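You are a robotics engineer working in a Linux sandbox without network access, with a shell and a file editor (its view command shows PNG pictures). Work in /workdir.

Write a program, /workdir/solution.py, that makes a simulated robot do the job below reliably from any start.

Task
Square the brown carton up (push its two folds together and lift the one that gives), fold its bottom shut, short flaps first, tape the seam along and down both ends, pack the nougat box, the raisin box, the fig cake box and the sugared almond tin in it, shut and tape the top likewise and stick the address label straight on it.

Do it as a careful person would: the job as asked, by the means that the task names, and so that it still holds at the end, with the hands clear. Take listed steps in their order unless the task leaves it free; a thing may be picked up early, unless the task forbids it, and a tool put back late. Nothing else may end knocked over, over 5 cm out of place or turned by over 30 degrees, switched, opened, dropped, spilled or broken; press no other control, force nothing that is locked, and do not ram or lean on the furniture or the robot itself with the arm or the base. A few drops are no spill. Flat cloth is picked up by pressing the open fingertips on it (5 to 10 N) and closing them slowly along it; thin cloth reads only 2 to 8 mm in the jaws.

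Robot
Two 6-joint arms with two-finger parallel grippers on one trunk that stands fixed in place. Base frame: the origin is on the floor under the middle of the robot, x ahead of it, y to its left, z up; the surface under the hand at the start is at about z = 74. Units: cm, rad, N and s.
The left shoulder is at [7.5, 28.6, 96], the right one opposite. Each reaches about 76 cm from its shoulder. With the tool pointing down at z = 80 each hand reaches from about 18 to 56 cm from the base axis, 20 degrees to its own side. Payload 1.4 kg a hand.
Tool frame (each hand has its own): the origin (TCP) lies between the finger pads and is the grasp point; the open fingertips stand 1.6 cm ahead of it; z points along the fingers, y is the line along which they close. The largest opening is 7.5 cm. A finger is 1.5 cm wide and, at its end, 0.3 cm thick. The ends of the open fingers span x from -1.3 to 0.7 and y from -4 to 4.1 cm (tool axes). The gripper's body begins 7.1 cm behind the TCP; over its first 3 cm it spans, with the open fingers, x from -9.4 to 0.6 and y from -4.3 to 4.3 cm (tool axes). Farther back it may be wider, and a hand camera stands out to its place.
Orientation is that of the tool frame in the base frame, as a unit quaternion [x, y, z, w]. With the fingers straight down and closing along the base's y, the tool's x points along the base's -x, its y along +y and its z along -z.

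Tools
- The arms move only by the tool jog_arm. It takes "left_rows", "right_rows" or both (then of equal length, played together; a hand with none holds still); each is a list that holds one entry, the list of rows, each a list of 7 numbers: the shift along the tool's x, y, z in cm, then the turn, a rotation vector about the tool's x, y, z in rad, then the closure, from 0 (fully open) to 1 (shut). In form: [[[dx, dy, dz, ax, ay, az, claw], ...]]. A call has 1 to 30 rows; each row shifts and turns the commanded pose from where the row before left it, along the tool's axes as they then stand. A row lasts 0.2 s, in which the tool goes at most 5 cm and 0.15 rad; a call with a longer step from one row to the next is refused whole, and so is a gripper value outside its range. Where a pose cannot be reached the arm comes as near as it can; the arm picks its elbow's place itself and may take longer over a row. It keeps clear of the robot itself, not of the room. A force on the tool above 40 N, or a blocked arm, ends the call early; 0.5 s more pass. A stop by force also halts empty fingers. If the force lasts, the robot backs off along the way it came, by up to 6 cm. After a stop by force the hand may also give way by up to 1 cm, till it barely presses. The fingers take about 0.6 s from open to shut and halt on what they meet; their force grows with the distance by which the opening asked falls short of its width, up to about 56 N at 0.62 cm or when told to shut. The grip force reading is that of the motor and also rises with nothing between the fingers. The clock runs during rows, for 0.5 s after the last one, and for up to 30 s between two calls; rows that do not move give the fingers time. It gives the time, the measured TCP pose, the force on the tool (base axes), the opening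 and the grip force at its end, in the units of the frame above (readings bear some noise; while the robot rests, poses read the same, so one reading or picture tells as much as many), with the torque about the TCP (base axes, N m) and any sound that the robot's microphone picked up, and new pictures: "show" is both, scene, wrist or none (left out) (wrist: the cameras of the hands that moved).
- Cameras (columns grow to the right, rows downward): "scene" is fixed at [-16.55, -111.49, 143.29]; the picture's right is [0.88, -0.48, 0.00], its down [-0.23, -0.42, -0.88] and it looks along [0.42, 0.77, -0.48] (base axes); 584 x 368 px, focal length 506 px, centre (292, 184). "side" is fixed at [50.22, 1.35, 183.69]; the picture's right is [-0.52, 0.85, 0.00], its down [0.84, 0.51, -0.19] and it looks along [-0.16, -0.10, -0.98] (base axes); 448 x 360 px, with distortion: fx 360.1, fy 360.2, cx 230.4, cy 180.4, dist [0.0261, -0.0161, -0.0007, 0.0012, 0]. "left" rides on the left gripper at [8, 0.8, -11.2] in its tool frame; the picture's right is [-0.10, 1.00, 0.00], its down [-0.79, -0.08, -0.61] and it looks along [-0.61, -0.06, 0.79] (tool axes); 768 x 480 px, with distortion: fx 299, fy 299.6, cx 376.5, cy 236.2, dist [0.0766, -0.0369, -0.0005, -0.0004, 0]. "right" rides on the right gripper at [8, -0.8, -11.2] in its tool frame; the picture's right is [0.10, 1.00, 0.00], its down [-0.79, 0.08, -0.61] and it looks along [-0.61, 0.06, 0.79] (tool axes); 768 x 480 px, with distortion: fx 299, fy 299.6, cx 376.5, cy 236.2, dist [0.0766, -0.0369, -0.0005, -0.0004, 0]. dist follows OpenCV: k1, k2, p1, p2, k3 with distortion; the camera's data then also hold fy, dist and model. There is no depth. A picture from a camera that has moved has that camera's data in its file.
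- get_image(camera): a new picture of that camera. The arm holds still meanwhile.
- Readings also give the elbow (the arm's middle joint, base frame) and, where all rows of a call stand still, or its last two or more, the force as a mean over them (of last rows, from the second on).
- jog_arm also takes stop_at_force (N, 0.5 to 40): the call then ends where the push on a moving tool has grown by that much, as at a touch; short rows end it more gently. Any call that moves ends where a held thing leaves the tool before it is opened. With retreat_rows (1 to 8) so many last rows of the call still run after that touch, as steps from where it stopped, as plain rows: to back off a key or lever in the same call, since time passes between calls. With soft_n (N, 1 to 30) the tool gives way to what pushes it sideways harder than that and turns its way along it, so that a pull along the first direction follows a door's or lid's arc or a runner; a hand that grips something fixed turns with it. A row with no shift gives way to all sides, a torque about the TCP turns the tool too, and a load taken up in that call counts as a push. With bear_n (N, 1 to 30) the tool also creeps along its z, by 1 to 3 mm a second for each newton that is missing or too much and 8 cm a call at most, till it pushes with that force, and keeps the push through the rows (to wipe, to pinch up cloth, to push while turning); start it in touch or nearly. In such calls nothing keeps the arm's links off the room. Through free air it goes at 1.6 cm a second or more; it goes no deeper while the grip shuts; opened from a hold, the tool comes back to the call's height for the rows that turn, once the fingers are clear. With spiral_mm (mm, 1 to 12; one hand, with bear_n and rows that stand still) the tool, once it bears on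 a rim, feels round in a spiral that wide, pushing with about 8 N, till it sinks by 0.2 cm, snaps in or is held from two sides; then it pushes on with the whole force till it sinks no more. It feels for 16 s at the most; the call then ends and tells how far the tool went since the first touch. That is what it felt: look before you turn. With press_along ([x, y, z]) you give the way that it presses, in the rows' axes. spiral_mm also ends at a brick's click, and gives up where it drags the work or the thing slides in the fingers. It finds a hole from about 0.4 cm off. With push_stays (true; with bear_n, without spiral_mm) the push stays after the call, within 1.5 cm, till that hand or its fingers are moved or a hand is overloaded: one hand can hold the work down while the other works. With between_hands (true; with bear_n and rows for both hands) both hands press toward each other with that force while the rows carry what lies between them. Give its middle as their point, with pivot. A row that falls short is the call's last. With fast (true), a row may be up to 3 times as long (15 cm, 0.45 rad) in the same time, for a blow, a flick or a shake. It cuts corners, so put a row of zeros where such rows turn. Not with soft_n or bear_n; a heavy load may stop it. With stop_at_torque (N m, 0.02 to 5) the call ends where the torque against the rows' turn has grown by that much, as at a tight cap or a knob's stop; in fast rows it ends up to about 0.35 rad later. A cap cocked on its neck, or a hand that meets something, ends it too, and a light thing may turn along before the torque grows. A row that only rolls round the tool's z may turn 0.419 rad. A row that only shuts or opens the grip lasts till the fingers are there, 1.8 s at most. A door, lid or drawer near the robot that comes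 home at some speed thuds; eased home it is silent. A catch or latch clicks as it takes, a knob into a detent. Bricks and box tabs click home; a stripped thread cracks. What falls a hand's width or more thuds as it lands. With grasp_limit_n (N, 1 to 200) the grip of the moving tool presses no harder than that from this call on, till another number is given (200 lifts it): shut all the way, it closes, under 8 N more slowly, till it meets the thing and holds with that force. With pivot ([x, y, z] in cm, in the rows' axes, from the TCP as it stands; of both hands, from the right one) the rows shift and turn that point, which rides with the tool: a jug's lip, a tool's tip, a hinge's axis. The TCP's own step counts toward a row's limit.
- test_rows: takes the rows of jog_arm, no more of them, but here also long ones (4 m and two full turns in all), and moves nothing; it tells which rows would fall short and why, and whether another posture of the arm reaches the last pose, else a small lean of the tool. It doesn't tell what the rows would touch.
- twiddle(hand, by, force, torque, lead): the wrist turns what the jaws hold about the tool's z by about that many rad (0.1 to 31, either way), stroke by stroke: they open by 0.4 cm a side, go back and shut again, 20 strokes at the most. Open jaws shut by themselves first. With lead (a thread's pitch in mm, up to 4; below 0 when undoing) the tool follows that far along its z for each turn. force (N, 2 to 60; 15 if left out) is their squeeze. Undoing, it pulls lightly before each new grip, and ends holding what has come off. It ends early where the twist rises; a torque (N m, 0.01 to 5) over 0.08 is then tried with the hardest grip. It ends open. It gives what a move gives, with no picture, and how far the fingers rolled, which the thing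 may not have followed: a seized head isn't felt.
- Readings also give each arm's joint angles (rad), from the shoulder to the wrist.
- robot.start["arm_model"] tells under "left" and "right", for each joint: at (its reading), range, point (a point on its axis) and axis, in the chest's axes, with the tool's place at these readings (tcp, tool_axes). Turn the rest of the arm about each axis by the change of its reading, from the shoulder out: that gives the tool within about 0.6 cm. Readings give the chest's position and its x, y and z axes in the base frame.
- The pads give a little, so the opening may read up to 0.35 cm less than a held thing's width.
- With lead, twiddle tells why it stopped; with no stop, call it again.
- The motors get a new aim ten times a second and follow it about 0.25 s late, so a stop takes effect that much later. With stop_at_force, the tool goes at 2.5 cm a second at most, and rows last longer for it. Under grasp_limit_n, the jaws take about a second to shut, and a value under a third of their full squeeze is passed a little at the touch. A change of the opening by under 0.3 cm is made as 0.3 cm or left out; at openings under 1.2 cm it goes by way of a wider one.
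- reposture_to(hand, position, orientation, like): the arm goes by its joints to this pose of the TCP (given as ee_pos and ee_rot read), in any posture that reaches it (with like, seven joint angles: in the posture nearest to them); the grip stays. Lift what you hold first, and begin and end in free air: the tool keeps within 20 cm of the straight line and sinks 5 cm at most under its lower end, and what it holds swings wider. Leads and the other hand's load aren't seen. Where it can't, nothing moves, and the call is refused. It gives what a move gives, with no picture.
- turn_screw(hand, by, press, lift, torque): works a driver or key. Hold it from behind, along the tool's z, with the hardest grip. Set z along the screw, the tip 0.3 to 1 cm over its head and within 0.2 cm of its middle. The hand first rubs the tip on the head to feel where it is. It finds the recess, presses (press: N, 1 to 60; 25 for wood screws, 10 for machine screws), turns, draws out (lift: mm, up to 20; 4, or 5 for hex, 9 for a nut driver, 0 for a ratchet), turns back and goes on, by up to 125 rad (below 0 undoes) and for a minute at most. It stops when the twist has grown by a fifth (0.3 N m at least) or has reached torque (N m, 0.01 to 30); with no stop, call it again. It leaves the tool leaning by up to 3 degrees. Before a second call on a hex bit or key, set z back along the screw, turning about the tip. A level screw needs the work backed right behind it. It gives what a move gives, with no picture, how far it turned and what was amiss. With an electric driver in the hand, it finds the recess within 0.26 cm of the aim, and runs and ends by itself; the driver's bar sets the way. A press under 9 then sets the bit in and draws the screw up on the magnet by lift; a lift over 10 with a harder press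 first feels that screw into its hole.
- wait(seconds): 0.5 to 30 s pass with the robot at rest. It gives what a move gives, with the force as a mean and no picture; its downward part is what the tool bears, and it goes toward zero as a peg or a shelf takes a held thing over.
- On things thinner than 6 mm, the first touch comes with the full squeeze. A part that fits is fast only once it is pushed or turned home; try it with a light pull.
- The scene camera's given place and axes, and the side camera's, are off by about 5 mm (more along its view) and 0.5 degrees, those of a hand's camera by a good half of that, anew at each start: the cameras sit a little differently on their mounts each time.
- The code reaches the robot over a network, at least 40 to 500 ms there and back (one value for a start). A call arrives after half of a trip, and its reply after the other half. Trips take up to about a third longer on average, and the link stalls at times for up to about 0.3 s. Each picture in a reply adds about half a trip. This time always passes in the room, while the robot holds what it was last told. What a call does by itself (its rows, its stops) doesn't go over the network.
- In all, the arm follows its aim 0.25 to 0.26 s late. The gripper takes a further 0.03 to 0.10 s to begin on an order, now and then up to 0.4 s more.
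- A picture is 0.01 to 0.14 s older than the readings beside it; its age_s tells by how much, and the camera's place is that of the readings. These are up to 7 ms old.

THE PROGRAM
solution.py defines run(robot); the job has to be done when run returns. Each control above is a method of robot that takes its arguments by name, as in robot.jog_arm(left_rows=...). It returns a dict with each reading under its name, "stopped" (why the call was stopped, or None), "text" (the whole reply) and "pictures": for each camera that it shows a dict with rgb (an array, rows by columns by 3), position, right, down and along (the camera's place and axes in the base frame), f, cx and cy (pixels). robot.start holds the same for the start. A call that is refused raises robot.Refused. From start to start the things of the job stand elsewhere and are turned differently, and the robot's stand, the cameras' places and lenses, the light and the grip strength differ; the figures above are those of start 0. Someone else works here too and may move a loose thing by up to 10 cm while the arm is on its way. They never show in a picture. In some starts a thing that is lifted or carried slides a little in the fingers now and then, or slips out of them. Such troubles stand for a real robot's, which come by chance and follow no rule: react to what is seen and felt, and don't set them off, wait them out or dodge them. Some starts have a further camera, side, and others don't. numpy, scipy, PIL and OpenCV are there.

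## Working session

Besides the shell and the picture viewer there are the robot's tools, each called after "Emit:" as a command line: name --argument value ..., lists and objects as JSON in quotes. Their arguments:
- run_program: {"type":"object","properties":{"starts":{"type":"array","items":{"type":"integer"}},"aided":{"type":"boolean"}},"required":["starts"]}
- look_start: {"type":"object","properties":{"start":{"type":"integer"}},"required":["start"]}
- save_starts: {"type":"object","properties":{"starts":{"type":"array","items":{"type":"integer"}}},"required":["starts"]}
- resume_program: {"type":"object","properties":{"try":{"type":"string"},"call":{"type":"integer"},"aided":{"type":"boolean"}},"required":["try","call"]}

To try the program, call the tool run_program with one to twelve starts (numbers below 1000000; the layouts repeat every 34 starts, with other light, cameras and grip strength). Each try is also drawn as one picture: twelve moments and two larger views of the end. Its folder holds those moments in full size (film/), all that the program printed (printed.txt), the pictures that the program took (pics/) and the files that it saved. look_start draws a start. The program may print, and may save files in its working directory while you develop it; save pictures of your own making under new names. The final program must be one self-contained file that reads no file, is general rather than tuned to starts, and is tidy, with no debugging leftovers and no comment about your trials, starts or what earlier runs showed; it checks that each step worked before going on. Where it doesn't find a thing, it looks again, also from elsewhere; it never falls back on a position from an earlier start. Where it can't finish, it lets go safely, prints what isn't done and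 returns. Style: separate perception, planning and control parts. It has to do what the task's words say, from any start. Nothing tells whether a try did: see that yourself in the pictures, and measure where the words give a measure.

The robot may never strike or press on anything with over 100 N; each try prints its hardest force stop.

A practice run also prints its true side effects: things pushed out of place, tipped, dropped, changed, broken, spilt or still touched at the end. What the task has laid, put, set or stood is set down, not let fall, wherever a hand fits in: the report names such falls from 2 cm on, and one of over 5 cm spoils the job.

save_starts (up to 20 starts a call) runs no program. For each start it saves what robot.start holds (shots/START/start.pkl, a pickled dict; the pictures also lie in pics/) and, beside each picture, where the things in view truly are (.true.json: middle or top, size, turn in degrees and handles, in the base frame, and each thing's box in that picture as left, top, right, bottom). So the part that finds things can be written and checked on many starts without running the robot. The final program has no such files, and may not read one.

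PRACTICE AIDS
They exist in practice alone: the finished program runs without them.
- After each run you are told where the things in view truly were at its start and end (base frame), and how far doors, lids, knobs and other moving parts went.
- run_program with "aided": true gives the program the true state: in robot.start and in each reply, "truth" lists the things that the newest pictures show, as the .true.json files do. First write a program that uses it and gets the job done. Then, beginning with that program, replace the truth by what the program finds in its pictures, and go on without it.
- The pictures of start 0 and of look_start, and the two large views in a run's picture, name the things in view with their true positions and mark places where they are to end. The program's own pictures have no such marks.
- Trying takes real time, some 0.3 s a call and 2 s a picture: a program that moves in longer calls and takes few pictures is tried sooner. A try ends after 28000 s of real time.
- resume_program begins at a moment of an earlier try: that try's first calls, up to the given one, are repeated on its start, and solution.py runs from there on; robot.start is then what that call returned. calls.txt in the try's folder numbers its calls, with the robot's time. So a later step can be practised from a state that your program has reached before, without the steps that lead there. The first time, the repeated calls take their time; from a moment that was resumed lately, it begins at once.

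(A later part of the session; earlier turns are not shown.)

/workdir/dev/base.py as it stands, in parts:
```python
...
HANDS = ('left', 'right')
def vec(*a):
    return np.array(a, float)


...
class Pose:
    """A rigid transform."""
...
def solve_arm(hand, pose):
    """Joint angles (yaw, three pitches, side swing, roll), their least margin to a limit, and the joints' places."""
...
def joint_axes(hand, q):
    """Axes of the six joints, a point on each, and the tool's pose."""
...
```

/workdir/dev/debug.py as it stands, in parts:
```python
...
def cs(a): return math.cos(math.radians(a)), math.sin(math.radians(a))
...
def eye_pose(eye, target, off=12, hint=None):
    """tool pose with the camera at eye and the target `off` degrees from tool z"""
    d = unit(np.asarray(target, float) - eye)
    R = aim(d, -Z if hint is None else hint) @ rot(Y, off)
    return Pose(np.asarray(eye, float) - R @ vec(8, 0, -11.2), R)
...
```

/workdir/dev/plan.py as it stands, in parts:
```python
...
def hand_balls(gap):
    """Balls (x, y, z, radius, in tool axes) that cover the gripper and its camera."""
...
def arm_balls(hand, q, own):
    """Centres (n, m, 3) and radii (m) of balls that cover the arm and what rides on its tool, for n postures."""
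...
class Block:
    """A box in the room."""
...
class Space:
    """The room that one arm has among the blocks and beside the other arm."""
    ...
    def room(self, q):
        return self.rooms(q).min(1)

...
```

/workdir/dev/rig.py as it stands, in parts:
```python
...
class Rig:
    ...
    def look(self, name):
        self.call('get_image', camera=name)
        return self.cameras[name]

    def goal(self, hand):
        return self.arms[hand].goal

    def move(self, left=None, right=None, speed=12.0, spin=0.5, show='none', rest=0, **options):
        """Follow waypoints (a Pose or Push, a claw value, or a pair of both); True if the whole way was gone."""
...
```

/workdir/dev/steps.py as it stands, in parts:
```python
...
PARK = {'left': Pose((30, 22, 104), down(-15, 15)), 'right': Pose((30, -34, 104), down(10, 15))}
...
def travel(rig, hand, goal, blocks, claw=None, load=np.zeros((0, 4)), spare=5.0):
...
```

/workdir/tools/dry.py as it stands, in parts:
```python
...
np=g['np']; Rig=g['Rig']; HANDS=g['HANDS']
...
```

```bash
cd /workdir; sed -n 230,439p dev/steps.py; cat dev/exp.py
```

```text
    rig.move(right=P.shifted(Z * 0.2), rest=1); rig.settle('right')
    rig.move(right=1, rest=5, grasp_limit_n=200); kn(rig, 'grip %.2f' % rig.gap['right'], ['right'])
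    rig.arms['right'].weight, rig.arms['right'].weight_at = 4.0, grip(30).inv() @ vec(-12, 5, 0)
    rig.move(right=P.shifted(Z * 12), rest=1, show='both')
GUN_BALLS = np.array([(0, 0, 1.5, 1.7), (0, 0, -1.5, 1.7), (-4, 2, 0, 3.5), (-10.3, 6.2, 0, 6.2), (-20, 4.4, 0, 2), (-26, 4.4, 0, 2.3)], float)
def gun_load(G): return np.c_[G.inv() @ GUN_BALLS[:, :3], GUN_BALLS[:, 3]]
def roller(S, y, z, phi, fy=0, fz=0, G=grip(30)):
    return Push(S @ gun((0, y, z), -90, phi) @ G, S.R @ vec(0, fy, fz), G.inv().p)
def rn(rig, S, s='', G=grip(30)):
    g = S.inv() @ rig.at['right'] @ G.inv()
    print('   roller', g.p.round(1), 'phi %.0f' % math.degrees(math.atan2(g.R[1, 0], -g.R[2, 0])), 'w', g.R[:, 2].round(2), end=' '); kn(rig, s, ['right'])
def short_grip(sg, S, hinge, a, back=0):
    return (S @ Pose((1.8, 11.17 * sg, hinge - 0.4), rot(X, a * sg)) @ tip_at((0, 0, 4.8), down(0, 36))).ahead(-back)
def crease(rig, sg, hinge):
    S = across(*A.p[:2], -26)
    G = lambda a, back=0: short_grip(sg, S, hinge, a, back)
    travel(rig, 'left', G(0, 5.8), [open_hull(S, hinge)], 0.4); rig.settle('left')
    rig.move(left=G(0), rest=1, speed=8); rig.settle('left')
    rig.move(left=1, rest=5, grasp_limit_n=45); kn(rig, 'pinch %.2f' % rig.gap['left'], ['left'])
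    for a in (25, 52):
        rig.move(left=[G(a - 12), G(a)], speed=8, rest=1, show='scene'); kn(rig, 'crease%d' % a, ['left'])
    rig.call('wait', seconds=2)
    rig.move(left=G(28), speed=8); rig.move(left=0.6, rest=2)
    rig.move(left=[G(28, 3), G(20, 7)], speed=8, show='scene'); kn(rig, 'let go', [])

def fit_grip(rig):
    if DRY: return grip(30)
    return (true_gun(rig.at['right'] @ grip(30).inv()) @ Pose((0.15, -1.15, 0))).inv() @ rig.at['right']
def gn(rig, S, G, s):
    g = S.inv() @ rig.at['right'] @ G.inv(); t = g if DRY else S.inv() @ true_gun(S @ g) @ Pose((0.15, -1.15, 0))
    print('  read', g.p.round(1), 'true', t.p.round(1), 'phi %.0f' % math.degrees(math.atan2(t.R[1, 0], -t.R[2, 0])), rig.reply.get('heard', ''), end=' '); kn(rig, s, ['right'])
def side_hold(S, hinge, z, f=0):
    own = vec(0.5, 0, 1.6)
    return Push(S @ at_point((-5.8, -5, hinge + z), down(40, 48), own), (0, 0, -f), own)
def tape(rig, hinge, stage, shift=7):
    top, end, r = hinge + 0.2, 11.35, 1.25
    S = across(50.9, -10.4, -87)
    def go(*w, s='', tries=2):
        if len(w) > 1: rig.move(right=[roller(S, *a, G=G) for a in w[:-1]], speed=4)
        rig.track(right=roller(S, *w[-1], G=G), speed=4, tries=tries, within=0.4, show='scene'); gn(rig, S, G, s)
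    G = grip(30)
    if stage < 8:
        travel(rig, 'right', roller(S, end + 2, top + 3, 46).pose, [Block(S.shifted(Z * top / 2), (16, 23, top))], load=gun_load(G)); rig.move(right=(), show='scene')
        G = fit_grip(rig)
        go((end + 3, top + 1, 42), (end + 3, top - 3.3, 35), s='behind'); mark(rig, 'behind', stage=8)
    G = fit_grip(rig)
    if stage < 9:
        go((end + r + 0.7, top - 3.3, 30), s='close')
        go((end + r, top - 3.3, 28, -3, 0), s='wall', tries=1)
        go((end + r, top - 2, 29, -3, 0), (end + r, top, 32, -3, 0), s='up', tries=1)
        go((end + r * 0.8, top + r * 0.8, 34, -2, 0), (end - 0.3, top + r + 0.2, 33, 0, 0), s='edge')
        go((end - 0.3, top + r, 33, 0, -6), s='top', tries=1)
        go((5, top + r, 30, 0, -6), s='roll', tries=1)
        go((0.5, top + r, 26, 0, -6), s='roll', tries=1)
        rig.move(left=[weigh(S, hinge, 1), weigh(S, hinge, 3, 0, -9), weigh(S @ Pose((-12, 0, 0)), hinge, 4, 0, -10)], speed=8, show='scene'); kn(rig, 'left off', [])
        mark(rig, 'half', stage=9)
    if stage < 10:
        go((-6, top + r, 40, 0, -6), s='roll', tries=1)
        go((-end + 0.5, top + r, 50, 0, -6), s='roll', tries=1)
        go((-end - r * 0.7, top + r * 0.7, 52, 0, -2), (-end - r - 0.3, top - 0.6, 55, 0, 0), s='edge')
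        S = S @ Pose((0, shift, 0))
        go((-end - r, top - 0.6, 68, 0, 0), s='pushed')
        if not DRY: S = across(58, -10, -87)
        travel(rig, 'left', side_hold(S, hinge, 3).pose, [Block(S.shifted(Z * top / 2), (16, 23, top))], 1); rig.settle('left')
        rig.move(left=side_hold(S, hinge, 0.2, 12), speed=4, rest=1, show='scene'); kn(rig, 'side hold', ['left']); mark(rig, 'side', stage=10)
    if not DRY: S = across(58, -10, -87)
    G = fit_grip(rig)
    go((-end - r, top - 0.3, 66, 4, 0), s='wall', tries=1)
    for k in (1, 2, 3):
        go((-end - r + 0.6 * k, top - 2 * k, 66, 4, 0), s='down', tries=1)
    mark(rig, 'down', stage=11)
    for phi in (50, 43, 36):
        go((-end - r + 1.2, top - 6, phi, 3, 0), s='tilt', tries=1)
    go((-end - 5, top - 6, 35), (-end - 5, top + 2, 35), s='off', tries=1)
    rig.move(left=[side_hold(S, hinge, 1), side_hold(S, hinge, 3).pose.ahead(-12)], show='both'); mark(rig, 'taped', stage=12)
def tape2(rig, hinge, stage, s0):
    top, end, r = hinge + 0.2, 11.35, 1.25
    S = across(*B.p[:2], -90)
    def go(*w, s='', tries=2):
        rig.arms['right'].point = G.inv().p
        if len(w) > 1: rig.move(right=[roller(S, *a, G=G) for a in w[:-1]], speed=4)
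        rig.track(right=roller(S, *w[-1], G=G), speed=4, tries=tries, within=0.4, show='scene'); gn(rig, S, G, s)
        rig.arms['right'].point = TIP
    G = grip(30)
    if stage < s0:
        travel(rig, 'right', roller(S, end + 3, top + 3, 36).pose, [Block(S.shifted(Z * top / 2), (16, 23, top))], load=gun_load(G)); rig.move(right=(), show='scene')
        G = fit_grip(rig)
        go((end + 3, top + 1, 30), (end + 3, top - 5.7, 21), s='behind'); mark(rig, 'behind', stage=s0)
    G = fit_grip(rig)
    if stage < s0 + 1:
        go((end + r + 0.9, top - 5.7, 19), s='close')
        go((end + r, top - 5.7, 19, -3.5, 0), s='wall', tries=1); rig.look('right')
        go((end + r, top - 3, 22, -3.5, 0), (end + r, top, 30, -3, 0), s='up', tries=1)
        go((end + r * 0.8, top + r * 0.8, 34, -2, 0), (end - 0.3, top + r + 0.2, 33, 0, 0), s='edge')
        go((end - 1.5, top + r, 33, 0, -4), s='top', tries=1)
        go((5, top + r, 30, 0, -6), s='roll', tries=1)
        go((0.5, top + r, 26, 0, -6), s='roll', tries=1)
        rig.move(left=[weigh(S, hinge, 1), weigh(S, hinge, 3, 0, -9), weigh(S @ Pose((-12, 0, 0)), hinge, 4, 0, -10)], speed=8, show='scene'); kn(rig, 'left off', [])
        mark(rig, 'half', stage=s0 + 1)
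    if stage < s0 + 2:
        go((-6, top + r, 40, 0, -6), s='roll', tries=1)
        go((-end + 0.5, top + r, 44, 0, -6), s='roll', tries=1)
        go((-end - r * 0.7, top + r * 0.7, 45, 0, -2), (-end - r - 0.3, top, 46, 0, -1), (-end - r - 0.2, top - 1.7, 46, 0, -1), s='edge', tries=3)
        go((-end - r, top - 1.8, 46, 2, -1), (-end - r + 2.5, top - 2.4, 51, 3, -1), s='push', tries=1)
        S = S @ Pose((0, 7, 0))
        go((-end - r, top - 2.4, 55, 3, -1), s='pushed', tries=1)
        if not DRY: S = across(*B.p[:2], -85)
        travel(rig, 'left', side_hold(S, hinge, 3).pose, [Block(S.shifted(Z * top / 2), (16, 23, top))], 1); rig.settle('left')
        rig.move(left=side_hold(S, hinge, 0.2, 12), speed=4, rest=1, show='scene'); kn(rig, 'side hold', ['left']); mark(rig, 'side', stage=s0 + 2)
    G = fit_grip(rig)
    go((-end - r, top - 2.4, 55, 4, -1), s='wall', tries=1)
    for k in (2, 3):
        go((-end - r + 0.3 * k, top - 1.8 * k, 55, 4, -1), s='down', tries=1)
    for phi in (43, 36):
        go((-end - r + 0.8, top - 5.4, phi, 3, 0), s='tilt', tries=1)
    go((-end - 5, top - 5.4, 35), (-end - 5, top + 2, 35), s='off', tries=1)
    rig.move(left=[side_hold(S, hinge, 1), side_hold(S, hinge, 3).pose.ahead(-12)], show='both')
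def put_gun(rig, blocks):
    P = GUN0 @ grip(30)
    travel(rig, 'right', P.shifted(Z * 6), blocks, load=gun_load(grip(30)) * vec(1, 1, 1, 0.8)); rig.settle('right')
    rig.move(right=P.shifted(Z * 0.5), speed=5, rest=1, show='scene'); rig.arms['right'].weight = 0
    rig.move(right=P, speed=3, rest=1); rig.move(right=0, rest=3)
    rig.move(right=P.shifted(Z * 8), show='both'); print(TRUTH['red tape gun'])

def topple(rig, S, E, force=6.0, p0=68, p1=20, lean=42, d=3.0, zg=12.5):
    """S: stand frame, x along the carton; E: where the pinch ends."""
    def hands(H, a, out=0, f=0, back=0):
        R = rot(Y, -(p0 + (p1 - p0) * a / 90))
        w = {}
        for h, sg in zip(HANDS, (1, -1)):
            own = vec(-0.25, 3.75 * sg, 1.5)
            w[h] = Push((H @ at_point(Y * sg * (7.85 + out), R @ rot(X, -lean * sg) @ down(0), own)).ahead(-back), -H.R[:, 1] * sg * f, own)
        return w
    H = S @ Pose((d - 11.35, 0, zg))
    hull = Block(S.shifted(Z * 8.7), (23, 16, 17.4))
    for h in HANDS: travel(rig, h, hands(H, 0, 0.8, 0, 5)[h].pose, [hull, GUN_BLOCK], 0)
    rig.settle(*HANDS)
    rig.move(**hands(H, 0, 1.0), rest=1, speed=6); rig.settle(*HANDS)
    rig.move(**hands(H, 0), speed=4)
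    rig.move(**hands(H, 0, 0, force), speed=3, rest=1, show='both'); kn(rig, 'held')
    top = math.hypot(22.7 - d, zg) + 2.0
    def at(t, z, x=5.5):
        P = H.toward(E @ Pose(X * x), t); P.p[2] = TABLE + z
        return P
    both(rig, [hands(at(t, zg + (top - zg) * t), 90 * t, 0, force) for t in np.linspace(0.1, 1, 10)], speed=6, rest=6, show='scene'); kn(rig, 'hung')
    P = at(1, 22.7 - d, 0)
    both(rig, [hands(Q, 90, 0, force) for Q in (at(1, 24.4 - d), at(1, 23.7 - d, 2.5), P)], speed=3, rest=1, show='scene'); kn(rig, 'down')
    rig.move(**hands(P, 90, 0.6, 0), speed=3)
    both(rig, [hands(P, 90, 1.2, 0, 2), hands(P, 90, 1, 0, 6)], speed=8, show='scene'); kn(rig, 'free', [])
GOODS = {'nougat box': (13, 5.2, 2.4), 'fig cake box': (8, 5, 3), 'raisin box': (8.5, 5, 3.6), 'sugared almond tin': (5.2, 5.2, 5.8)}
SLOTS = {'nougat box': (-3.5, -4.0, -15, 1.5, -12), 'fig cake box': (-4.7, 1.7, -4, 2.5, -14), 'raisin box': (4.7, 1.7, -5, 2.6, -14), 'sugared almond tin': (6.2, -3.9, -14, 0, -24)}
def item_grip(name, s, tilt, lean=0):
    return tip_at((s, 0, max(0.9, GOODS[name][2] - (2.4 if 'tin' in name else 1.8))), rot(X, lean) @ down(0, tilt))
def item_load(name, G):
    l, w, h = GOODS[name]
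    return np.array([(*(G.inv() @ vec(x, 0, h / 2)), math.hypot(w, h) / 2 + 0.3) for x in np.linspace(-1, 1, 3) * (l - w) / 2])
def slot_path(C, name):
    x, y, lean, s, tilt = SLOTS[name]
    at = lambda y, z, lean: C @ Pose((x, y, z + abs(cs(lean)[1]) * 2.6), rot(X, lean) @ rot(Z, 180 * (x > 0))) @ item_grip(name, s, tilt)
    side = -1.5 + 0.35 * (y + 1.5) + lean * 0.07
    return [at(-2.5, 19.3, -22), at(side - 0.5, 12, min(lean, -10)), at(side + 0.3, 8.5, min(lean, -5)), at(y, 4.2 if 'tin' in name else 3.6, lean), at(y, 0.5, lean)]
def true_item(name):
    t = TRUTH[name]; return Pose((*t['centre'][:2], TABLE), rot(Z, t['yaw']))
def pick(rig, name, P, blocks):
    travel(rig, 'left', P.ahead(-6), blocks, 0); rig.settle('left', show='wrist')
    rig.move(left=P.ahead(-2.5), speed=6, rest=1); rig.settle('left')
    rig.move(left=P, speed=4, rest=1); rig.settle('left')
    rig.move(left=1, rest=6, grasp_limit_n=16, show='both'); print(name, 'gap', rig.gap['left'], rig.reply['left_gripper_force'], rig.error('left'))
    rig.arms['left'].weight = 1.2
    rig.move(left=P.shifted(Z * 8), speed=8, rest=1); TRUTH.pop(name, None)
def let_down(rig, name, way, back):
    for P in way[:-1]:
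        rig.move(left=P, speed=7, rest=1); e = rig.error('left')
        if np.linalg.norm(e) > 2.0: rig.move(left=(), show='both'); print('stuck', e); raise SystemExit
        rig.settle('left', tries=1, within=0.3); print('   e', e, rig.force['left'], end='')
    rig.move(left=way[-1], speed=3, rest=1, show='both'); print('   e', rig.error('left'), rig.force['left'], TRUTH.get(name, {}).get('centre'))
    rig.arms['left'].weight = 0
    rig.move(left=1 - (GOODS[name][1] + 0.9) / 7.5, rest=3)
    rig.move(left=back, speed=8, rest=1, show='both'); print({k: v for k, v in TRUTH.get(name, {}).items() if k in ('centre', 'yaw', 'tilt', 'call')})
def pack(rig, name, C):
    hull = Block(C.shifted(Z * 8.7), (23, 16, 17.4))
    way = slot_path(C, name); G = item_grip(name, *SLOTS[name][3:]); I = true_item(name)
    picks = [I @ Pose(R=rot(Z, a)) @ G for a in range(0, 360, 15 if 'tin' in name else 180)]
    P = best('left', picks, lambda P: [P, P.ahead(-6), P.shifted(Z * 8)])
    pick(rig, name, P, [hull])
    travel(rig, 'left', way[0].shifted(Z * 3), [hull], load=item_load(name, G)); rig.settle('left', show='wrist')
    let_down(rig, name, way, way[-2::-1] + [way[0].shifted(Z * 2)]); kn(rig, 'packed', [])
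def park(rig, name, target, blocks, s=0, tilts=(0, 15, 30)):
    I = true_item(name)
    options = [(I @ Pose(R=rot(Z, a)), item_grip(name, s, t)) for a in range(0, 360, 15 if 'tin' in name else 180) for t in tilts]
    I, G = best('left', options, lambda o: [o[0] @ o[1], (o[0] @ o[1]).shifted(Z * 8), target @ o[1]])
    pick(rig, name, I @ G, blocks)
    P = target @ G
    travel(rig, 'left', P.shifted(Z * 6), blocks, load=item_load(name, G)); rig.settle('left')
    let_down(rig, name, [P.shifted(Z * 2), P.shifted(Z * 0.1)], [P.ahead(-7)])
    if DRY: TRUTH[name] = dict(centre=target.p + Z * 1.5, yaw=heading(target.R[:, 0]))
def bring(rig, S, E, hinge, lift=0.4):
    """S, E: stand frames (x along the carton). Pinch an upright flap and move the carton."""
    options = [(h, Pose(R=rot(Z, a)) @ tip_at((x, 7.67 if a % 180 == 0 else 11.17, hinge + 4.8), down(r, t)))
               for h in HANDS for a in (0, 90, 180, 270) for x in (0,) for r in (0, 180) for t in (0, 15, 30, 45)]
    path = lambda G: [(S @ G).ahead(-5)] + [S.toward(E, t).shifted(Z * lift) @ G for t in np.linspace(0, 1, 6)] + [E @ G, (E @ G).ahead(-5)]
    h, G = max(options, key=lambda o: min(margin(o[0], path(o[1])), 0.3) + 0.01 * (o[0] == 'right'))
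    way = path(G); hull = Block(S.shifted(Z * (hinge + 7.5) / 2), (23, 16, hinge + 7.5))
    o = HANDS[h == 'left']; travel(rig, o, PARK[o], [hull, GUN_BLOCK])
    travel(rig, h, way[0], [hull, GUN_BLOCK], 0.3); rig.settle(h)
    rig.move(**{h: S @ G}, speed=6, rest=1); rig.settle(h)
    rig.move(**{h: 1}, rest=5, grasp_limit_n=30); kn(rig, 'pinch %s %.2f' % (h, rig.gap[h]), [h])
    rig.move(**{h: way[1:-1]}, speed=7, rest=1); rig.settle(h)
    rig.move(**{h: 0.6}, rest=3); rig.move(**{h: way[-1]}, speed=8, show='scene'); kn(rig, 'brought', [])
    travel(rig, h, PARK[h], [Block(E.shifted(Z * (hinge + 7.5) / 2), (23, 16, hinge + 7.5)), GUN_BLOCK])
def experiment(rig, s):
    stage = s['stage'] if s else 0
    if stage < 1:
        square(rig); mark(rig, 'square', stage=1)
        T = lambda x, z: tip_at((x, -3.9, z), rot(Y, -25) @ down(-90))
        rig.move(left=rig.goal('left').ahead(-1), speed=6)
        rig.move(left=[T(36, 78), T(36, 75)], speed=6, rest=1)
        rig.move(left=[Push(T(36, 74.4), (0, 0, -3)), Push(T(40.5, 74.4), (1.2, 0, -3))], speed=3, rest=1)
        rig.move(left=[T(40.3, 76), T(33, 82), T(30, 90)], speed=6, show='scene'); kn(rig, 'pushed', [])
    if stage < 2:
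        T0 = true_box()
        H = Pose((50.5, -4, 81.9)) if DRY else Pose(T0.p, rot(Z, heading(T0.R[:, 2])))
        upend(rig, H, (*A.p[:2], -26)); mark(rig, 'up', stage=2)
    if stage < 2.2:
        travel(rig, 'right', PARK['right'], [open_hull(across(*A.p[:2], -26), 17.15)])
        crease(rig, -1, 17.15); crease(rig, 1, 17.15); mark(rig, 'creased', stage=2.2)
    S = across(*A.p[:2], -26)
    if stage < 2.5:
        fold(rig, S, 11.17, 16.75, 18, (38, 55, 75, 98, 122))
    if stage < 3:
        rig.call('wait', seconds=2)
        unfold(rig, folder(S, 11.17, 16.75))
        first(rig, 17.15)
    if stage < 4:
        second(rig, 17.15)
    if stage < 5:
        S = stand(*B.p[:2], 5)
        fold(rig, S, 7.67, 17.15, 28, (45, 60, 75, 84)); rig.call('wait', seconds=3)
        hands = folder(S, 7.67, 17.15)
        both(rig, [hands(70), hands(45, 0, 0, 1), hands(30, 0, 3, 2)], speed=8, show='scene'); kn(rig, 'free', []); mark(rig, 'longs', stage=5)
    if stage < 6:
        take_gun(rig, [lid(across(*B.p[:2], -85), 17.15)]); mark(rig, 'gun', stage=6)
    if stage < 7:
        hold_shut(rig, 17.15); mark(rig, 'held', stage=7)
    if stage < 12: tape(rig, 17.15, stage)
    S = across(58, -10, -87)
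    if stage < 13: put_gun(rig, [Block(S.shifted(Z * 8.7), (16, 23, 17.4))]); mark(rig, 'gunback', stage=13)
    for n, c, y in (('nougat box', (39.6, 37.1, 75.2), -98), ('raisin box', (32.9, 23.4, 75.8), 22), ('fig cake box', (29.1, 12.1, 75.5) if stage < 13.2 else (30, 34.5, 75.5), 95 if stage < 13.2 else 90), ('sugared almond tin', (50.3, 34.2, 76.9), -42)):
        if stage < 16: TRUTH.setdefault(n, dict(centre=c, yaw=y, call=0))
    if stage < 13.2:
        park(rig, 'fig cake box', Pose((30, 34.5, TABLE), rot(Z, 90)), [Block(S.shifted(Z * 8.7), (16, 23, 17.4))]); mark(rig, 'parked', stage=13.2)
    if stage < 13.6:
        topple(rig, stand(58, -10, 8), Pose((46, -4, TABLE))); mark(rig, 'toppled', stage=13.6)
    if stage < 14:
        T0 = true_box()
        H = Pose((46.5, -4, 85.3)) if DRY else Pose(T0.p, rot(Z, heading(-T0.R[:, 2])))
        upend(rig, H, (44, -4, 10), half=7.67, depth=15.2, zg=11.0, lean=9, t0=60); mark(rig, 'over', stage=14)
    if stage < 15:
        bring(rig, stand(44, -4, 10), Pose((40, -2.5, TABLE), rot(Z, 55)), 9.95); mark(rig, 'brought', stage=15)
    for i, n in enumerate(GOODS):
        if stage < 16 + i:
            pack(rig, n, stand(40, -2.5, 55)); mark(rig, 'pack%d' % i, stage=16 + i)
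    TOP = 9.95; B.p[:2] = 47, -12; B.R = rot(Z, -90)
    if stage < 20:
        travel(rig, 'right', PARK['right'], [open_hull(across(*A.p[:2], -26), TOP)])
        crease(rig, -1, TOP); crease(rig, 1, TOP); mark(rig, 'creased2', stage=20)
    if stage < 21:
        S = across(*A.p[:2], -26)
        fold(rig, S, 11.17, TOP - 0.4, 18, (38, 55, 75, 98, 110))
        rig.call('wait', seconds=2)
        unfold(rig, folder(S, 11.17, TOP - 0.4)); mark(rig, 'shorts2', stage=21)
    if stage < 22:
        first(rig, TOP); mark(rig, 'first2', stage=22)
    if stage < 23:
        second(rig, TOP); mark(rig, 'second2', stage=23)
    if stage < 24:
        S = stand(*B.p[:2], 0)
        fold(rig, S, 7.67, TOP, 28, (45, 60, 75, 84)); rig.call('wait', seconds=3)
        hands = folder(S, 7.67, TOP)
        both(rig, [hands(70), hands(45, 0, 0, 1), hands(30, 0, 3, 2)], speed=8, show='scene'); kn(rig, 'free', []); mark(rig, 'longs2', stage=24)
    if stage < 25:
        take_gun(rig, [lid(across(*B.p[:2], -85), TOP)]); hold_shut(rig, TOP); mark(rig, 'held2', stage=25)
    if stage < 29:
        tape2(rig, TOP, stage, 26); mark(rig, 'taped2', stage=29)
    if stage < 30:
        S = across(*B.p[:2], -85)
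        put_gun(rig, [Block(S.shifted(Z * 5.1), (16, 23, 10.2))]); mark(rig, 'gunback2', stage=30)
    if stage < 30:
        S = across(54, -11, -90); hull = [Block(S.shifted(Z * 5.1), (16, 23, 10.2)), GUN_BLOCK]
        travel(rig, 'right', PARK['right'], hull)
        for P in (eye_pose((40, 23, 98), (55, 23, 81.5)), eye_pose((36, 30, 86), (55, 23, 80)), eye_pose((36, 3, 100), (54, -11, 84))):
            travel(rig, 'left', P, hull, 0); rig.look('left')
        rig.look('right'); rig.look('scene'); print(TRUTH['address label'], TRUTH['label feeder'])
    if stage < 32:
        S = across(54, -11, -90); hull = [Block(S.shifted(Z * 5.1), (16, 23, 10.2)), GUN_BLOCK]
        G = lambda x, z, t=68, y=23: tip_at((x, y, z), down(0, t) @ rot(Z, 90))
        P = G(51.1, 81.5)
        travel(rig, 'left', G(45, 82.5), hull, 0.6); rig.settle('left', show='wrist')
        travel(rig, 'right', eye_pose((44, -6, 94), (46, 23, 81.5), 20), hull, 0)
        rig.move(left=G(48.5, 81.7), speed=5, rest=1); rig.settle('left')
        rig.move(left=P, speed=4, rest=1); rig.settle('left', show='wrist'); rig.look('right')
        rig.move(left=1, rest=6, grasp_limit_n=40, show='both'); rig.look('right'); print(rig.gap, rig.force['left'])
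        for x, z in ((50.5, 82.5), (49, 85), (47, 89), (44, 93)):
            rig.move(left=G(x, z), speed=4, rest=1, show='both'); rig.look('right'); print(CALLS[0], rig.force['left'], rig.error('left'), rig.reply.get('heard'), TRUTH['address label'])
        mark(rig, 'label', stage=32)
    if stage < 33:
        S = stand(54, -11.6, 0); top = 10.2; hull = [Block(S.shifted(Z * 5.1), (23, 16, 10.2)), GUN_BLOCK]
        L = lambda s: print(CALLS[0], s, rig.force['left'], rig.error('left'), rig.force['right'], rig.reply.get('heard'), [TRUTH['address label'][k] for k in ('centre', 'yaw', 'tilt', 'foot_top_z', 'call')])
        G = lambda x, z, t=68: S @ tip_at((x, 3.0, top + z), down(0, t) @ rot(Z, 90))
        own = vec(0.5, 0, 1.6)
        D = lambda x, z, f=0, y=3.0: Push(S @ at_point((x, y, top + z), down(55, 42), own), (0, 0, -f), own)
        travel(rig, 'right', D(4, 4, 0, -6).pose, hull, 1)
        travel(rig, 'left', G(-1.7, 8), hull, load=np.array([[0, 0, 5, 4.0]])); rig.settle('left', show='both'); L('hover')
        rig.move(left=G(-1.7, 6.2), speed=3, rest=1, show='scene'); L('touch')
        rig.move(left=[G(-2.6, 4), G(-3.2, 2), G(-3.4, 0.9)], speed=3, rest=1); rig.settle('left', show='both'); L('laid')
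        rig.move(right=[D(3.5, 2.5), D(3.5, 0.8)], speed=6); rig.settle('right')
        rig.move(right=[D(3.5, 0), D(3.5, 0, 5)], speed=3, rest=2, show='both'); L('pinned')
        rig.move(right=D(1.0, 0, 5), speed=3, rest=1, show='both'); L('swept')
        rig.move(left=(G(-3.4, 1.3), 0.85), rest=4, show='both'); L('opened')
        rig.move(left=[G(-6.5, 1.3), G(-9, 3.5)], speed=3, rest=1, show='both'); L('out')
        travel(rig, 'left', PARK['left'], hull)
        rig.move(right=D(-5, 0, 5), speed=3, rest=1, show='both'); L('swept')
        rig.move(right=[D(-5, 0.5), D(-5, 5)], speed=5, rest=1, show='both'); L('up'); mark(rig, 'stuck', stage=33)
```

```bash
cd /workdir; cat tools/common.py tools/v.py tools/env.py tools/mk.py tools/dry.py tools/mont.py; ls shots/8 shots/8/pics; python3 - <<'E'
import glob,collections,re
d=collections.defaultdict(list)
for f in sorted(glob.glob('runs/*/c*_left.png')+glob.glob('runs/*/c*_right.png')):
    r,n=f.split('/')[1:]
    d[r].append(n[1:4]+n[5])
for k,v in d.items(): print(k,' '.join(v))
E
```

```text
import sys,json,glob,pickle
sys.path.insert(0,'/workdir/dev')
from base import *
np.set_printoptions(precision=2,suppress=True,linewidth=200)
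def rundir(n): return glob.glob('/workdir/runs/%03d_*'%int(n))[0]
def loadcam(path):
    p=json.load(open(path+'.json')); p['rgb']=cv2.imread(path+'.png')[:,:,::-1].copy(); return Camera(p)
def pic(run,n,cam): return loadcam('%s/c%03d_%s'%(rundir(run),n,cam))
def ortho(c,z,x0,x1,y0,y1,s=20,grid=True):
    xs=np.arange(x1,x0,-1/s); ys=np.arange(y1,y0,-1/s)
    G=np.stack([*np.meshgrid(xs,ys,indexing='ij'),np.full((len(xs),len(ys)),z)],-1)
    uv=c.project(G).reshape(len(xs),len(ys),2).astype(np.float32)
    im=cv2.remap(c.rgb[:,:,::-1],uv[...,0],uv[...,1],cv2.INTER_CUBIC)
    if grid:
        for x in range(int(np.ceil(x0/5)*5),int(x1)+1,5):
            r=int((x1-x)*s); cv2.line(im,(0,r),(im.shape[1],r),(0,255,0),1); cv2.putText(im,str(x),(0,r-2),0,.4,(255,0,0))
        for y in range(int(np.ceil(y0/5)*5),int(y1)+1,5):
            r=int((y1-y)*s); cv2.line(im,(r,0),(r,im.shape[0]),(0,255,0),1); cv2.putText(im,str(y),(r+2,10),0,.4,(255,0,0))
    return im
#!/usr/bin/env python3
# v.py run cols scale spec...   spec: 12s (scene) 12l 12r 12d (side), optional :x0,y0,x1,y1 ; 'S','D','L','R' = all of that camera; fN = film frame
import sys,glob,os,subprocess
d=glob.glob('/workdir/runs/%03d_*'%int(sys.argv[1]))[0]
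N={'s':'scene','l':'left','r':'right','d':'side'}; fs=[]
for a in sys.argv[4:]:
    a,_,c=a.partition(':'); c=':'+c if c else ''
    if a in 'SDLR': fs+=[f+c for f in sorted(glob.glob(d+'/c*_%s.png'%N[a.lower()]))]
    elif a[0]=='f': fs+=[f+c for f in sorted(glob.glob(d+'/film/%s*.png'%('%02d'%int(a[1:]) if a[1:] else '')))]
    else: fs.append(d+'/c%03d_%s.png'%(int(a[:-1]),N[a[-1]])+c)
if os.path.exists('/workdir/view/a.png'): os.remove('/workdir/view/a.png')
subprocess.run(['python3','/workdir/tools/mont.py','/workdir/view/a.png',sys.argv[2],sys.argv[3]]+fs)
src=''.join(open('/workdir/dev/'+f).read() for f in ['base.py','plan.py','rig.py','debug.py','steps.py'])
exec(src)
#!/usr/bin/env python3
# mk.py exp.py [run mark] -> solution.py
import sys,pickle,base64,zlib,glob
src=''.join(open(f).read() for f in ['dev/base.py','dev/plan.py','dev/rig.py','dev/debug.py','dev/steps.py'])
res=''
if len(sys.argv)>2:
    d=glob.glob('runs/%03d_*'%int(sys.argv[2]))[0]
    s=pickle.load(open(d+'/states.pkl','rb'))[sys.argv[3]]
    res=base64.b64encode(zlib.compress(pickle.dumps(s))).decode(); print('resume',d,s['call'])
open('solution.py','w').write(src+'\nRESUME = %r\n'%res+open(sys.argv[1]).read())
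#!/usr/bin/env python3
# dry.py [start]: kinematic dry run of solution.py (no contact); observe() returns the expected pose
import sys,pickle,os,json,glob
start=int(sys.argv[1]) if len(sys.argv)>1 else 8
src=open('/workdir/solution.py').read(); os.makedirs('/tmp/dry',exist_ok=True); os.chdir('/tmp/dry')
g={'DRY':True}; exec(compile(src,'solution.py','exec'),g); g['DRY']=True
np=g['np']; Rig=g['Rig']; HANDS=g['HANDS']
class R:
    def wait(self,seconds): T[0]+=seconds; return {}
r=R(); r.start=pickle.load(open(f'/workdir/shots/{start}/start.pkl','rb'))
r.start['truth']=[t for f in glob.glob(f'/workdir/shots/{start}/pics/*.true.json') for t in (lambda j:j if isinstance(j,list) else j['things'])(json.load(open(f)))]
T=[0.0]
def where():
    f=sys._getframe(2); o=[]
    while f and len(o)<2:
        if f.f_code.co_name not in('move','<genexpr>','settle','travel','play'): o.append('%s:%d'%(f.f_code.co_name,f.f_lineno))
        f=f.f_back
    return ' '.join(o)
def play(self,plans,show,options):
    g['CALLS'][0]+=1; n=len(next(iter(plans.values()))); T[0]+=.2*n+.8
    for h,p in plans.items():
        ms=[g['solve_arm'](h,s[3])[:2] for s in p]; q,m=min(ms,key=lambda a:a[1])
        tr=min((g['TRUNK'].distance(c)-rr).min() for c,rr in (g['arm_balls'](h,a[0],np.array([[-4.4,0,-10,7.],[8.4,0,-12,2.6]])) for a in ms))
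        if m<0.06 or tr<0: print('DRY #%d'%g['CALLS'][0],where(),h,'margin %.2f'%m,q,'trunk %.1f'%tr)
    for h,p in plans.items():
        c,rr=g['arm_balls'](h,np.array([g['solve_arm'](h,s[0])[0] for s in p]),g['hand_balls'](7.5*(1-p[-1][2])))
        ds=[(b.distance(c)-rr).min() for b in g['true_blocks']()[-2:]]
        ds+=[(c[...,2]-74-rr)[:,19:].min()]
        if not any(self.arms[k].weight>2 for k in HANDS): ds+=[(g['GUN_BLOCK'].distance(c)-rr).min()]
        if min(ds)<1: print('DRY #%d'%g['CALLS'][0],where(),h,'feeder/board/table/gun',np.round(ds,1))
    ap=min(g['arms_apart'](*[plans[h][i][3] if h in plans else self.arms[h].cmd for h in HANDS]) for i in range(n))
    if ap<2.5: print('DRY #%d'%g['CALLS'][0],where(),'apart %.1f'%ap)
    for h,p in plans.items():
        a=self.arms[h]; a.goal,a.torque,a.claw,a.cmd,a.drift,a.trim=p[-1]; a.at=self.at[h]=a.goal; self.gap[h]=7.5*(1-a.claw)
    return True
Rig.play=play
Rig.reply={}
_init=Rig.__init__
def init(self,robot):
    _init(self,robot); self.reply=dict(self.reply,left_gripper_force=0)
Rig.__init__=init
Rig.feel=lambda self,hand,way,reach,*a,**k: (self.move(**{hand:self.goal(hand).shifted(g['unit'](way)*reach/2)}),self.goal(hand))[1]
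Rig.skim=Rig.feel
Rig.look=lambda self,n: None
g['kn']=g['note']=lambda *a,**k: None
_restore=g['restore']
def restore(rig):
    s=_restore(rig)
    if s:
        g['TRUTH'].update(s['truth'])
    for h in HANDS: rig.at[h]=rig.arms[h].goal; rig.gap[h]=7.5*(1-rig.arms[h].claw)
    return s
g['restore']=restore
g['run'](r); print('dry time %.0f s, calls %d'%(T[0],g['CALLS'][0]))
import sys,cv2,numpy as np
# mont.py out cols scale files...
out,cols,s=sys.argv[1],int(sys.argv[2]),float(sys.argv[3])
ims=[]
for f in sys.argv[4:]:
    crop=None
    if ':' in f: f,c=f.split(':'); crop=list(map(int,c.split(',')))
    im=cv2.imread(f)
    if crop: im=im[crop[1]:crop[3],crop[0]:crop[2]]
    if ims: im=cv2.resize(im,(ims[0].shape[1],ims[0].shape[0]),interpolation=cv2.INTER_CUBIC if ims[0].shape[1]>im.shape[1] else cv2.INTER_AREA)
    else: im=cv2.resize(im,None,fx=s,fy=s,interpolation=cv2.INTER_CUBIC if s>1 else cv2.INTER_AREA)
    cv2.putText(im,f.split('/')[-1][:-4],(3,14),0,0.5,(0,255,255),1)
    ims.append(im)
while len(ims)%cols: ims.append(ims[0]*0)
cv2.imwrite(out,np.vstack([np.hstack(ims[i:i+cols]) for i in range(0,len(ims),cols)]))
shots/8:
pics
start.pkl

shots/8/pics:
000_left.json
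000_left.png
000_left.true.json
000_right.json
000_right.png
000_right.true.json
000_scene.json
000_scene.png
000_scene.true.json
000_side.json
000_side.png
000_side.true.json
008_start8 004l 004r
009_start5 004l 004r
011_start5 003r 006r 009r 012r
012_start5 005r 011r
013_start5 005r 011r
014_start5 004r 010r
015_start8 005r 012r
017_start8 004l
022_start8 016l
025_start8 014r 015r 016r 017r 027r 028r 029r 030r 040r 041r 042r 043r
030_start8 019l 019r 031l 033l 034l 035l 036l 037l
031_start8 002r 004r 005r 006r 007l 007r 013l 015l 018l 021l 023l
032_start8 012l 015l 019l 022l 026l 029l
033_start8 042r
040_start8 021l
046_start8 061l 061r
052_start42 059l 059r 060l 060r
059_start42 107l
060_start42 105l
063_start42 108l
067_start42 133l 159r
068_start42 159r 160r
071_start42 183r 194r 195r 199r 200r 202r
073_start42 194r 197r 198r 200r
077_start42 226l 232r 234l
078_start42 226l 233r
081_start42 242l 242r
083_start42 241l 241r
084_start42 235l 236l 239l 244l 246l 255l 255r 278l 279l 283l
085_start42 278l 279l 285l 289l 290l
086_start42 255l 255r
087_start42 255l 255r
088_start42 255l 255r 294l 295l 299l 303l 304l 312l 314l 322l 325l 326l 333l 335l 343l 346l 347l 354l 356l 359l 360l 366l 370l 371l 378l 380l
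089_start42 438l
091_start42 487r 503r
092_start42 487r 504r
093_start42 533l 540r 543l 545l 547l 548r
094_start42 542l 543l 549l 550l 551r 552l 553r 554l 555r 556l 557r 558l 559r 560l 561r
095_start42 564l 567l 568l 572r 573r 574l 575l 577r 578r
```

```bash
cd /workdir; python3 - <<'E'
import json
t=json.load(open('shots/8/pics/000_side.true.json'))
for x in (t if isinstance(t,list) else t.get('things',t)): print(x)
E
python3 tools/mont.py view/a.png 2 1 shots/8/pics/000_scene.png shots/8/pics/000_side.png shots/8/pics/000_left.png shots/8/pics/000_right.png
```

```text
{'name': 'brown carton', 'centre': [44.7, -4.5, 74.2], 'size': [22.0, 9.6, 0.4], 'yaw': -90.0, 'tilt': 0, 'foot_top_z': [74.0, 74.3]}
{'name': 'nougat box', 'centre': [39.6, 37.1, 75.2], 'size': [13.0, 5.2, 2.4], 'yaw': -98.0, 'tilt': 0, 'foot_top_z': [74.0, 76.4], 'box': [290, 113, 303, 125]}
{'name': 'brown carton inside', 'top': [40.5, -4.5, 81.8], 'size': [20.8, 13.8], 'yaw': -90.0}
{'name': 'raisin box', 'centre': [32.9, 23.4, 75.8], 'size': [8.5, 5.0, 3.6], 'yaw': 22.0, 'tilt': 0, 'foot_top_z': [74.0, 77.6], 'box': [243, 115, 269, 138]}
{'name': 'fig cake box', 'centre': [29.1, 12.1, 75.5], 'size': [8.0, 5.0, 3.0], 'yaw': 95.0, 'tilt': 0, 'foot_top_z': [74.0, 77.0], 'box': [217, 127, 239, 153]}
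{'name': 'sugared almond tin', 'centre': [50.3, 34.2, 76.9], 'size': [5.2, 5.2, 5.8], 'yaw': -42.0, 'tilt': 0, 'foot_top_z': [74.0, 79.8], 'box': [302, 127, 320, 145]}
{'name': 'address label', 'centre': [55.2, 23.0, 81.5], 'size': [7.6, 11.4, 0.0], 'yaw': -90.0, 'tilt': 0, 'foot_top_z': [81.4, 81.6], 'box': [284, 145, 322, 183]}
{'name': 'brown carton front bottom flap', 'centre': [36.1, -4.5, 74.2], 'handles': [[33.1, -0.9, 74.2]], 'moves': 'turns', 'axis': [0.0, 1.0, 0.0], 'pivot': [39.9, -4.5, 74.2], 'now': 0.0, 'shut_open': [90.0, 0.0], 'box': [194, 158, 223, 200]}
{'name': 'brown carton left bottom flap', 'centre': [36.5, -1.0, 74.8], 'handles': [[33.5, -3.4, 74.9]], 'moves': 'turns', 'axis': [0.0, -1.0, 0.03], 'pivot': [40.3, -1.0, 74.8], 'now': 0.0, 'shut_open': [90.0, 0.0], 'box': [196, 158, 238, 199]}
{'name': 'brown carton back bottom flap', 'centre': [36.1, -19.5, 75.1], 'handles': [[33.1, -23.1, 75.1]], 'moves': 'turns', 'axis': [0.0, -1.0, 0.0], 'pivot': [39.9, -19.5, 75.1], 'now': 0.0, 'shut_open': [90.0, 0.0], 'box': [152, 186, 208, 243]}
{'name': 'brown carton left wall', 'centre': [44.7, -1.0, 74.8], 'moves': 'turns', 'axis': [-1.0, 0.0, 0.0], 'pivot': [44.7, -8.5, 74.9], 'now': 2.0, 'shut_open': [90.0, 0.0], 'box': [210, 171, 256, 217]}
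{'name': 'brown carton right bottom flap', 'centre': [36.5, -23.0, 74.4], 'handles': [[33.5, -20.6, 74.4]], 'moves': 'turns', 'axis': [0.0, 1.0, -0.03], 'pivot': [40.3, -23.0, 74.4], 'now': -0.0, 'shut_open': [90.0, 0.0]}
{'name': 'label feeder', 'centre': [57.8, 23.0, 77.7], 'size': [12.0, 11.8, 7.5], 'yaw': -90.0, 'tilt': 0, 'foot_top_z': [74.0, 81.5], 'box': [283, 148, 332, 195]}
{'name': 'brown carton back wall', 'centre': [44.7, -19.5, 75.1], 'moves': 'turns', 'axis': [-1.0, 0.0, 0.0], 'pivot': [44.7, -30.5, 74.9], 'now': 178.0, 'shut_open': [90.0, 0.0], 'box': [165, 199, 229, 264]}
{'name': 'brown carton right wall', 'centre': [44.7, -23.0, 74.4], 'moves': 'turns', 'axis': [-1.0, 0.0, 0.0], 'pivot': [44.7, -15.5, 74.3], 'now': 2.0, 'shut_open': [90.0, 0.0]}
{'name': 'brown carton left top flap', 'centre': [52.9, -1.0, 74.8], 'handles': [[55.9, -1.0, 74.8]], 'moves': 'turns', 'axis': [0.0, 1.0, -0.03], 'pivot': [49.1, -1.0, 74.8], 'now': 0.0, 'shut_open': [90.0, 0.0], 'box': [228, 189, 271, 232]}
```

View /workdir/view/a.png

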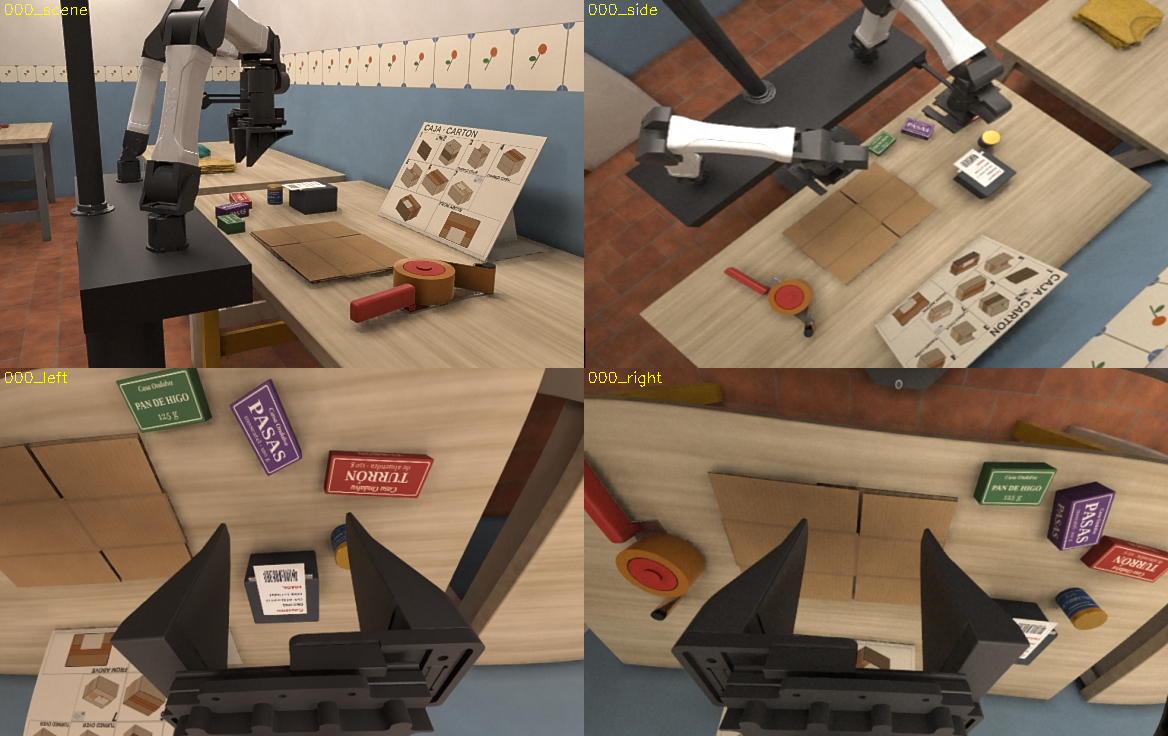

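```bash
cd /workdir; cp shots/8/pics/000_right.png view/b.png; python3 tools/mont.py view/c.png 3 0.62 runs/052_start42/c059_left.png runs/059_start42/c107_left.png runs/067_start42/c159_right.png runs/071_start42/c194_right.png runs/077_start42/c226_left.png runs/088_start42/c255_left.png runs/088_start42/c303_left.png runs/089_start42/c438_left.png runs/093_start42/c547_left.png
```

```text
(no output)
```

View /workdir/view/c.png

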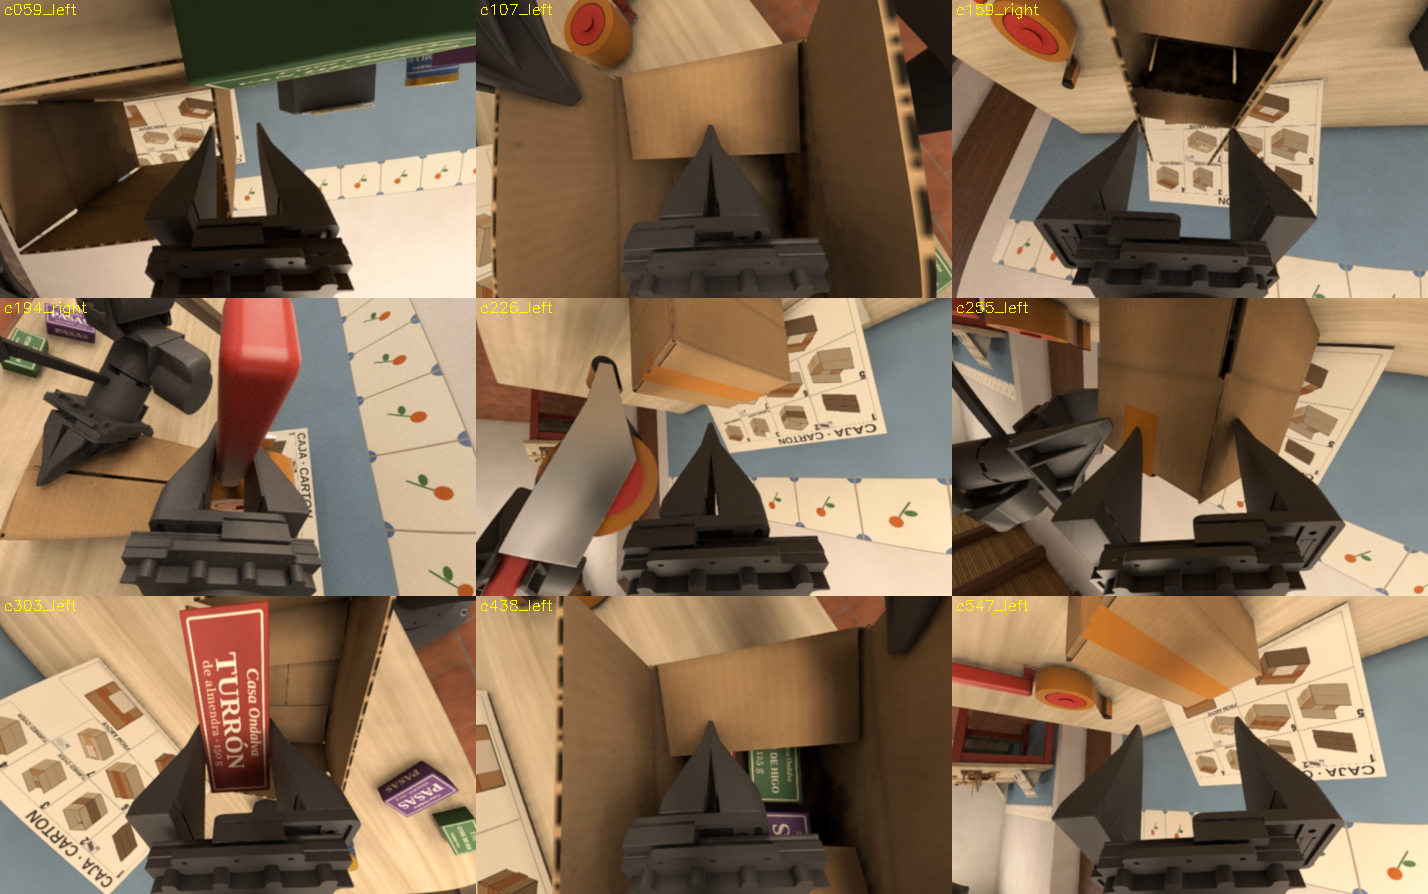

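```bash
cd /workdir; cat > dev/exp_cal.py <<'E'
def experiment(rig, s):
    rnd = np.random.default_rng(5)
    low = Block(Pose((50, 0, 74)), (90, 160, 17)); board = Block(Pose((84, -15, 90)), (40, 100, 40))
    def pick(h):
        sg = 1 if h == 'left' else -1
        while True:
            eye = vec(rnd.uniform(22, 55), sg * rnd.uniform(0, 45), rnd.uniform(92, 112))
            P = eye_pose(eye, (rnd.uniform(38, 52), rnd.uniform(-12, 12) + 4 * sg, 74), rnd.uniform(15, 40), hint=vec(*cs(rnd.uniform(0, 360)), -0.6))
            q, m, _ = solve_arm(h, P)
            if m < 0.2: continue
            c, r = arm_balls(h, q, hand_balls(7.5))
            if (sg * c[0, :, 1] - r).min() < 2.5: continue
            if Space(h, hand_balls(7.5), [low, board]).room(q[None])[0] > 2.5: return P
    travel(rig, 'left', PARK['left'], [low, board], 0)
    for i in range(26):
        for h in HANDS[::-1]:
            if i % 6 == 5:
                P = rig.goal(h); q = solve_arm(h, P)[0]
                rig.move(**{h: [joint_axes(h, q + d)[2] for d in (0.05 * np.sign(rig.arms[h].drift), 0 * q)]}, rest=1)
            else:
                travel(rig, h, pick(h), [low, board], 0, spare=3)
            rig.look(h)
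    rig.look('scene')
E
python3 tools/mk.py dev/exp_cal.py; python3 tools/dry.py | grep -o -e 'DRY.*' -e 'travel.*' -e 'dry.*' -e '.*Error.*' -e 'no route' | head; ls -la --time-style=full-iso runs/088_start42 | awk '{print $7,$9}' | sort | sed -n '2p;$p'; cat runs/088_start42/calls.txt | tail -2
```

```text
dry time 211 s, calls 58
00:00:00.000000000 calls.txt
01:36:56.146575526 ..
379 902.3 s jog_arm
380 906.6 s jog_arm
```

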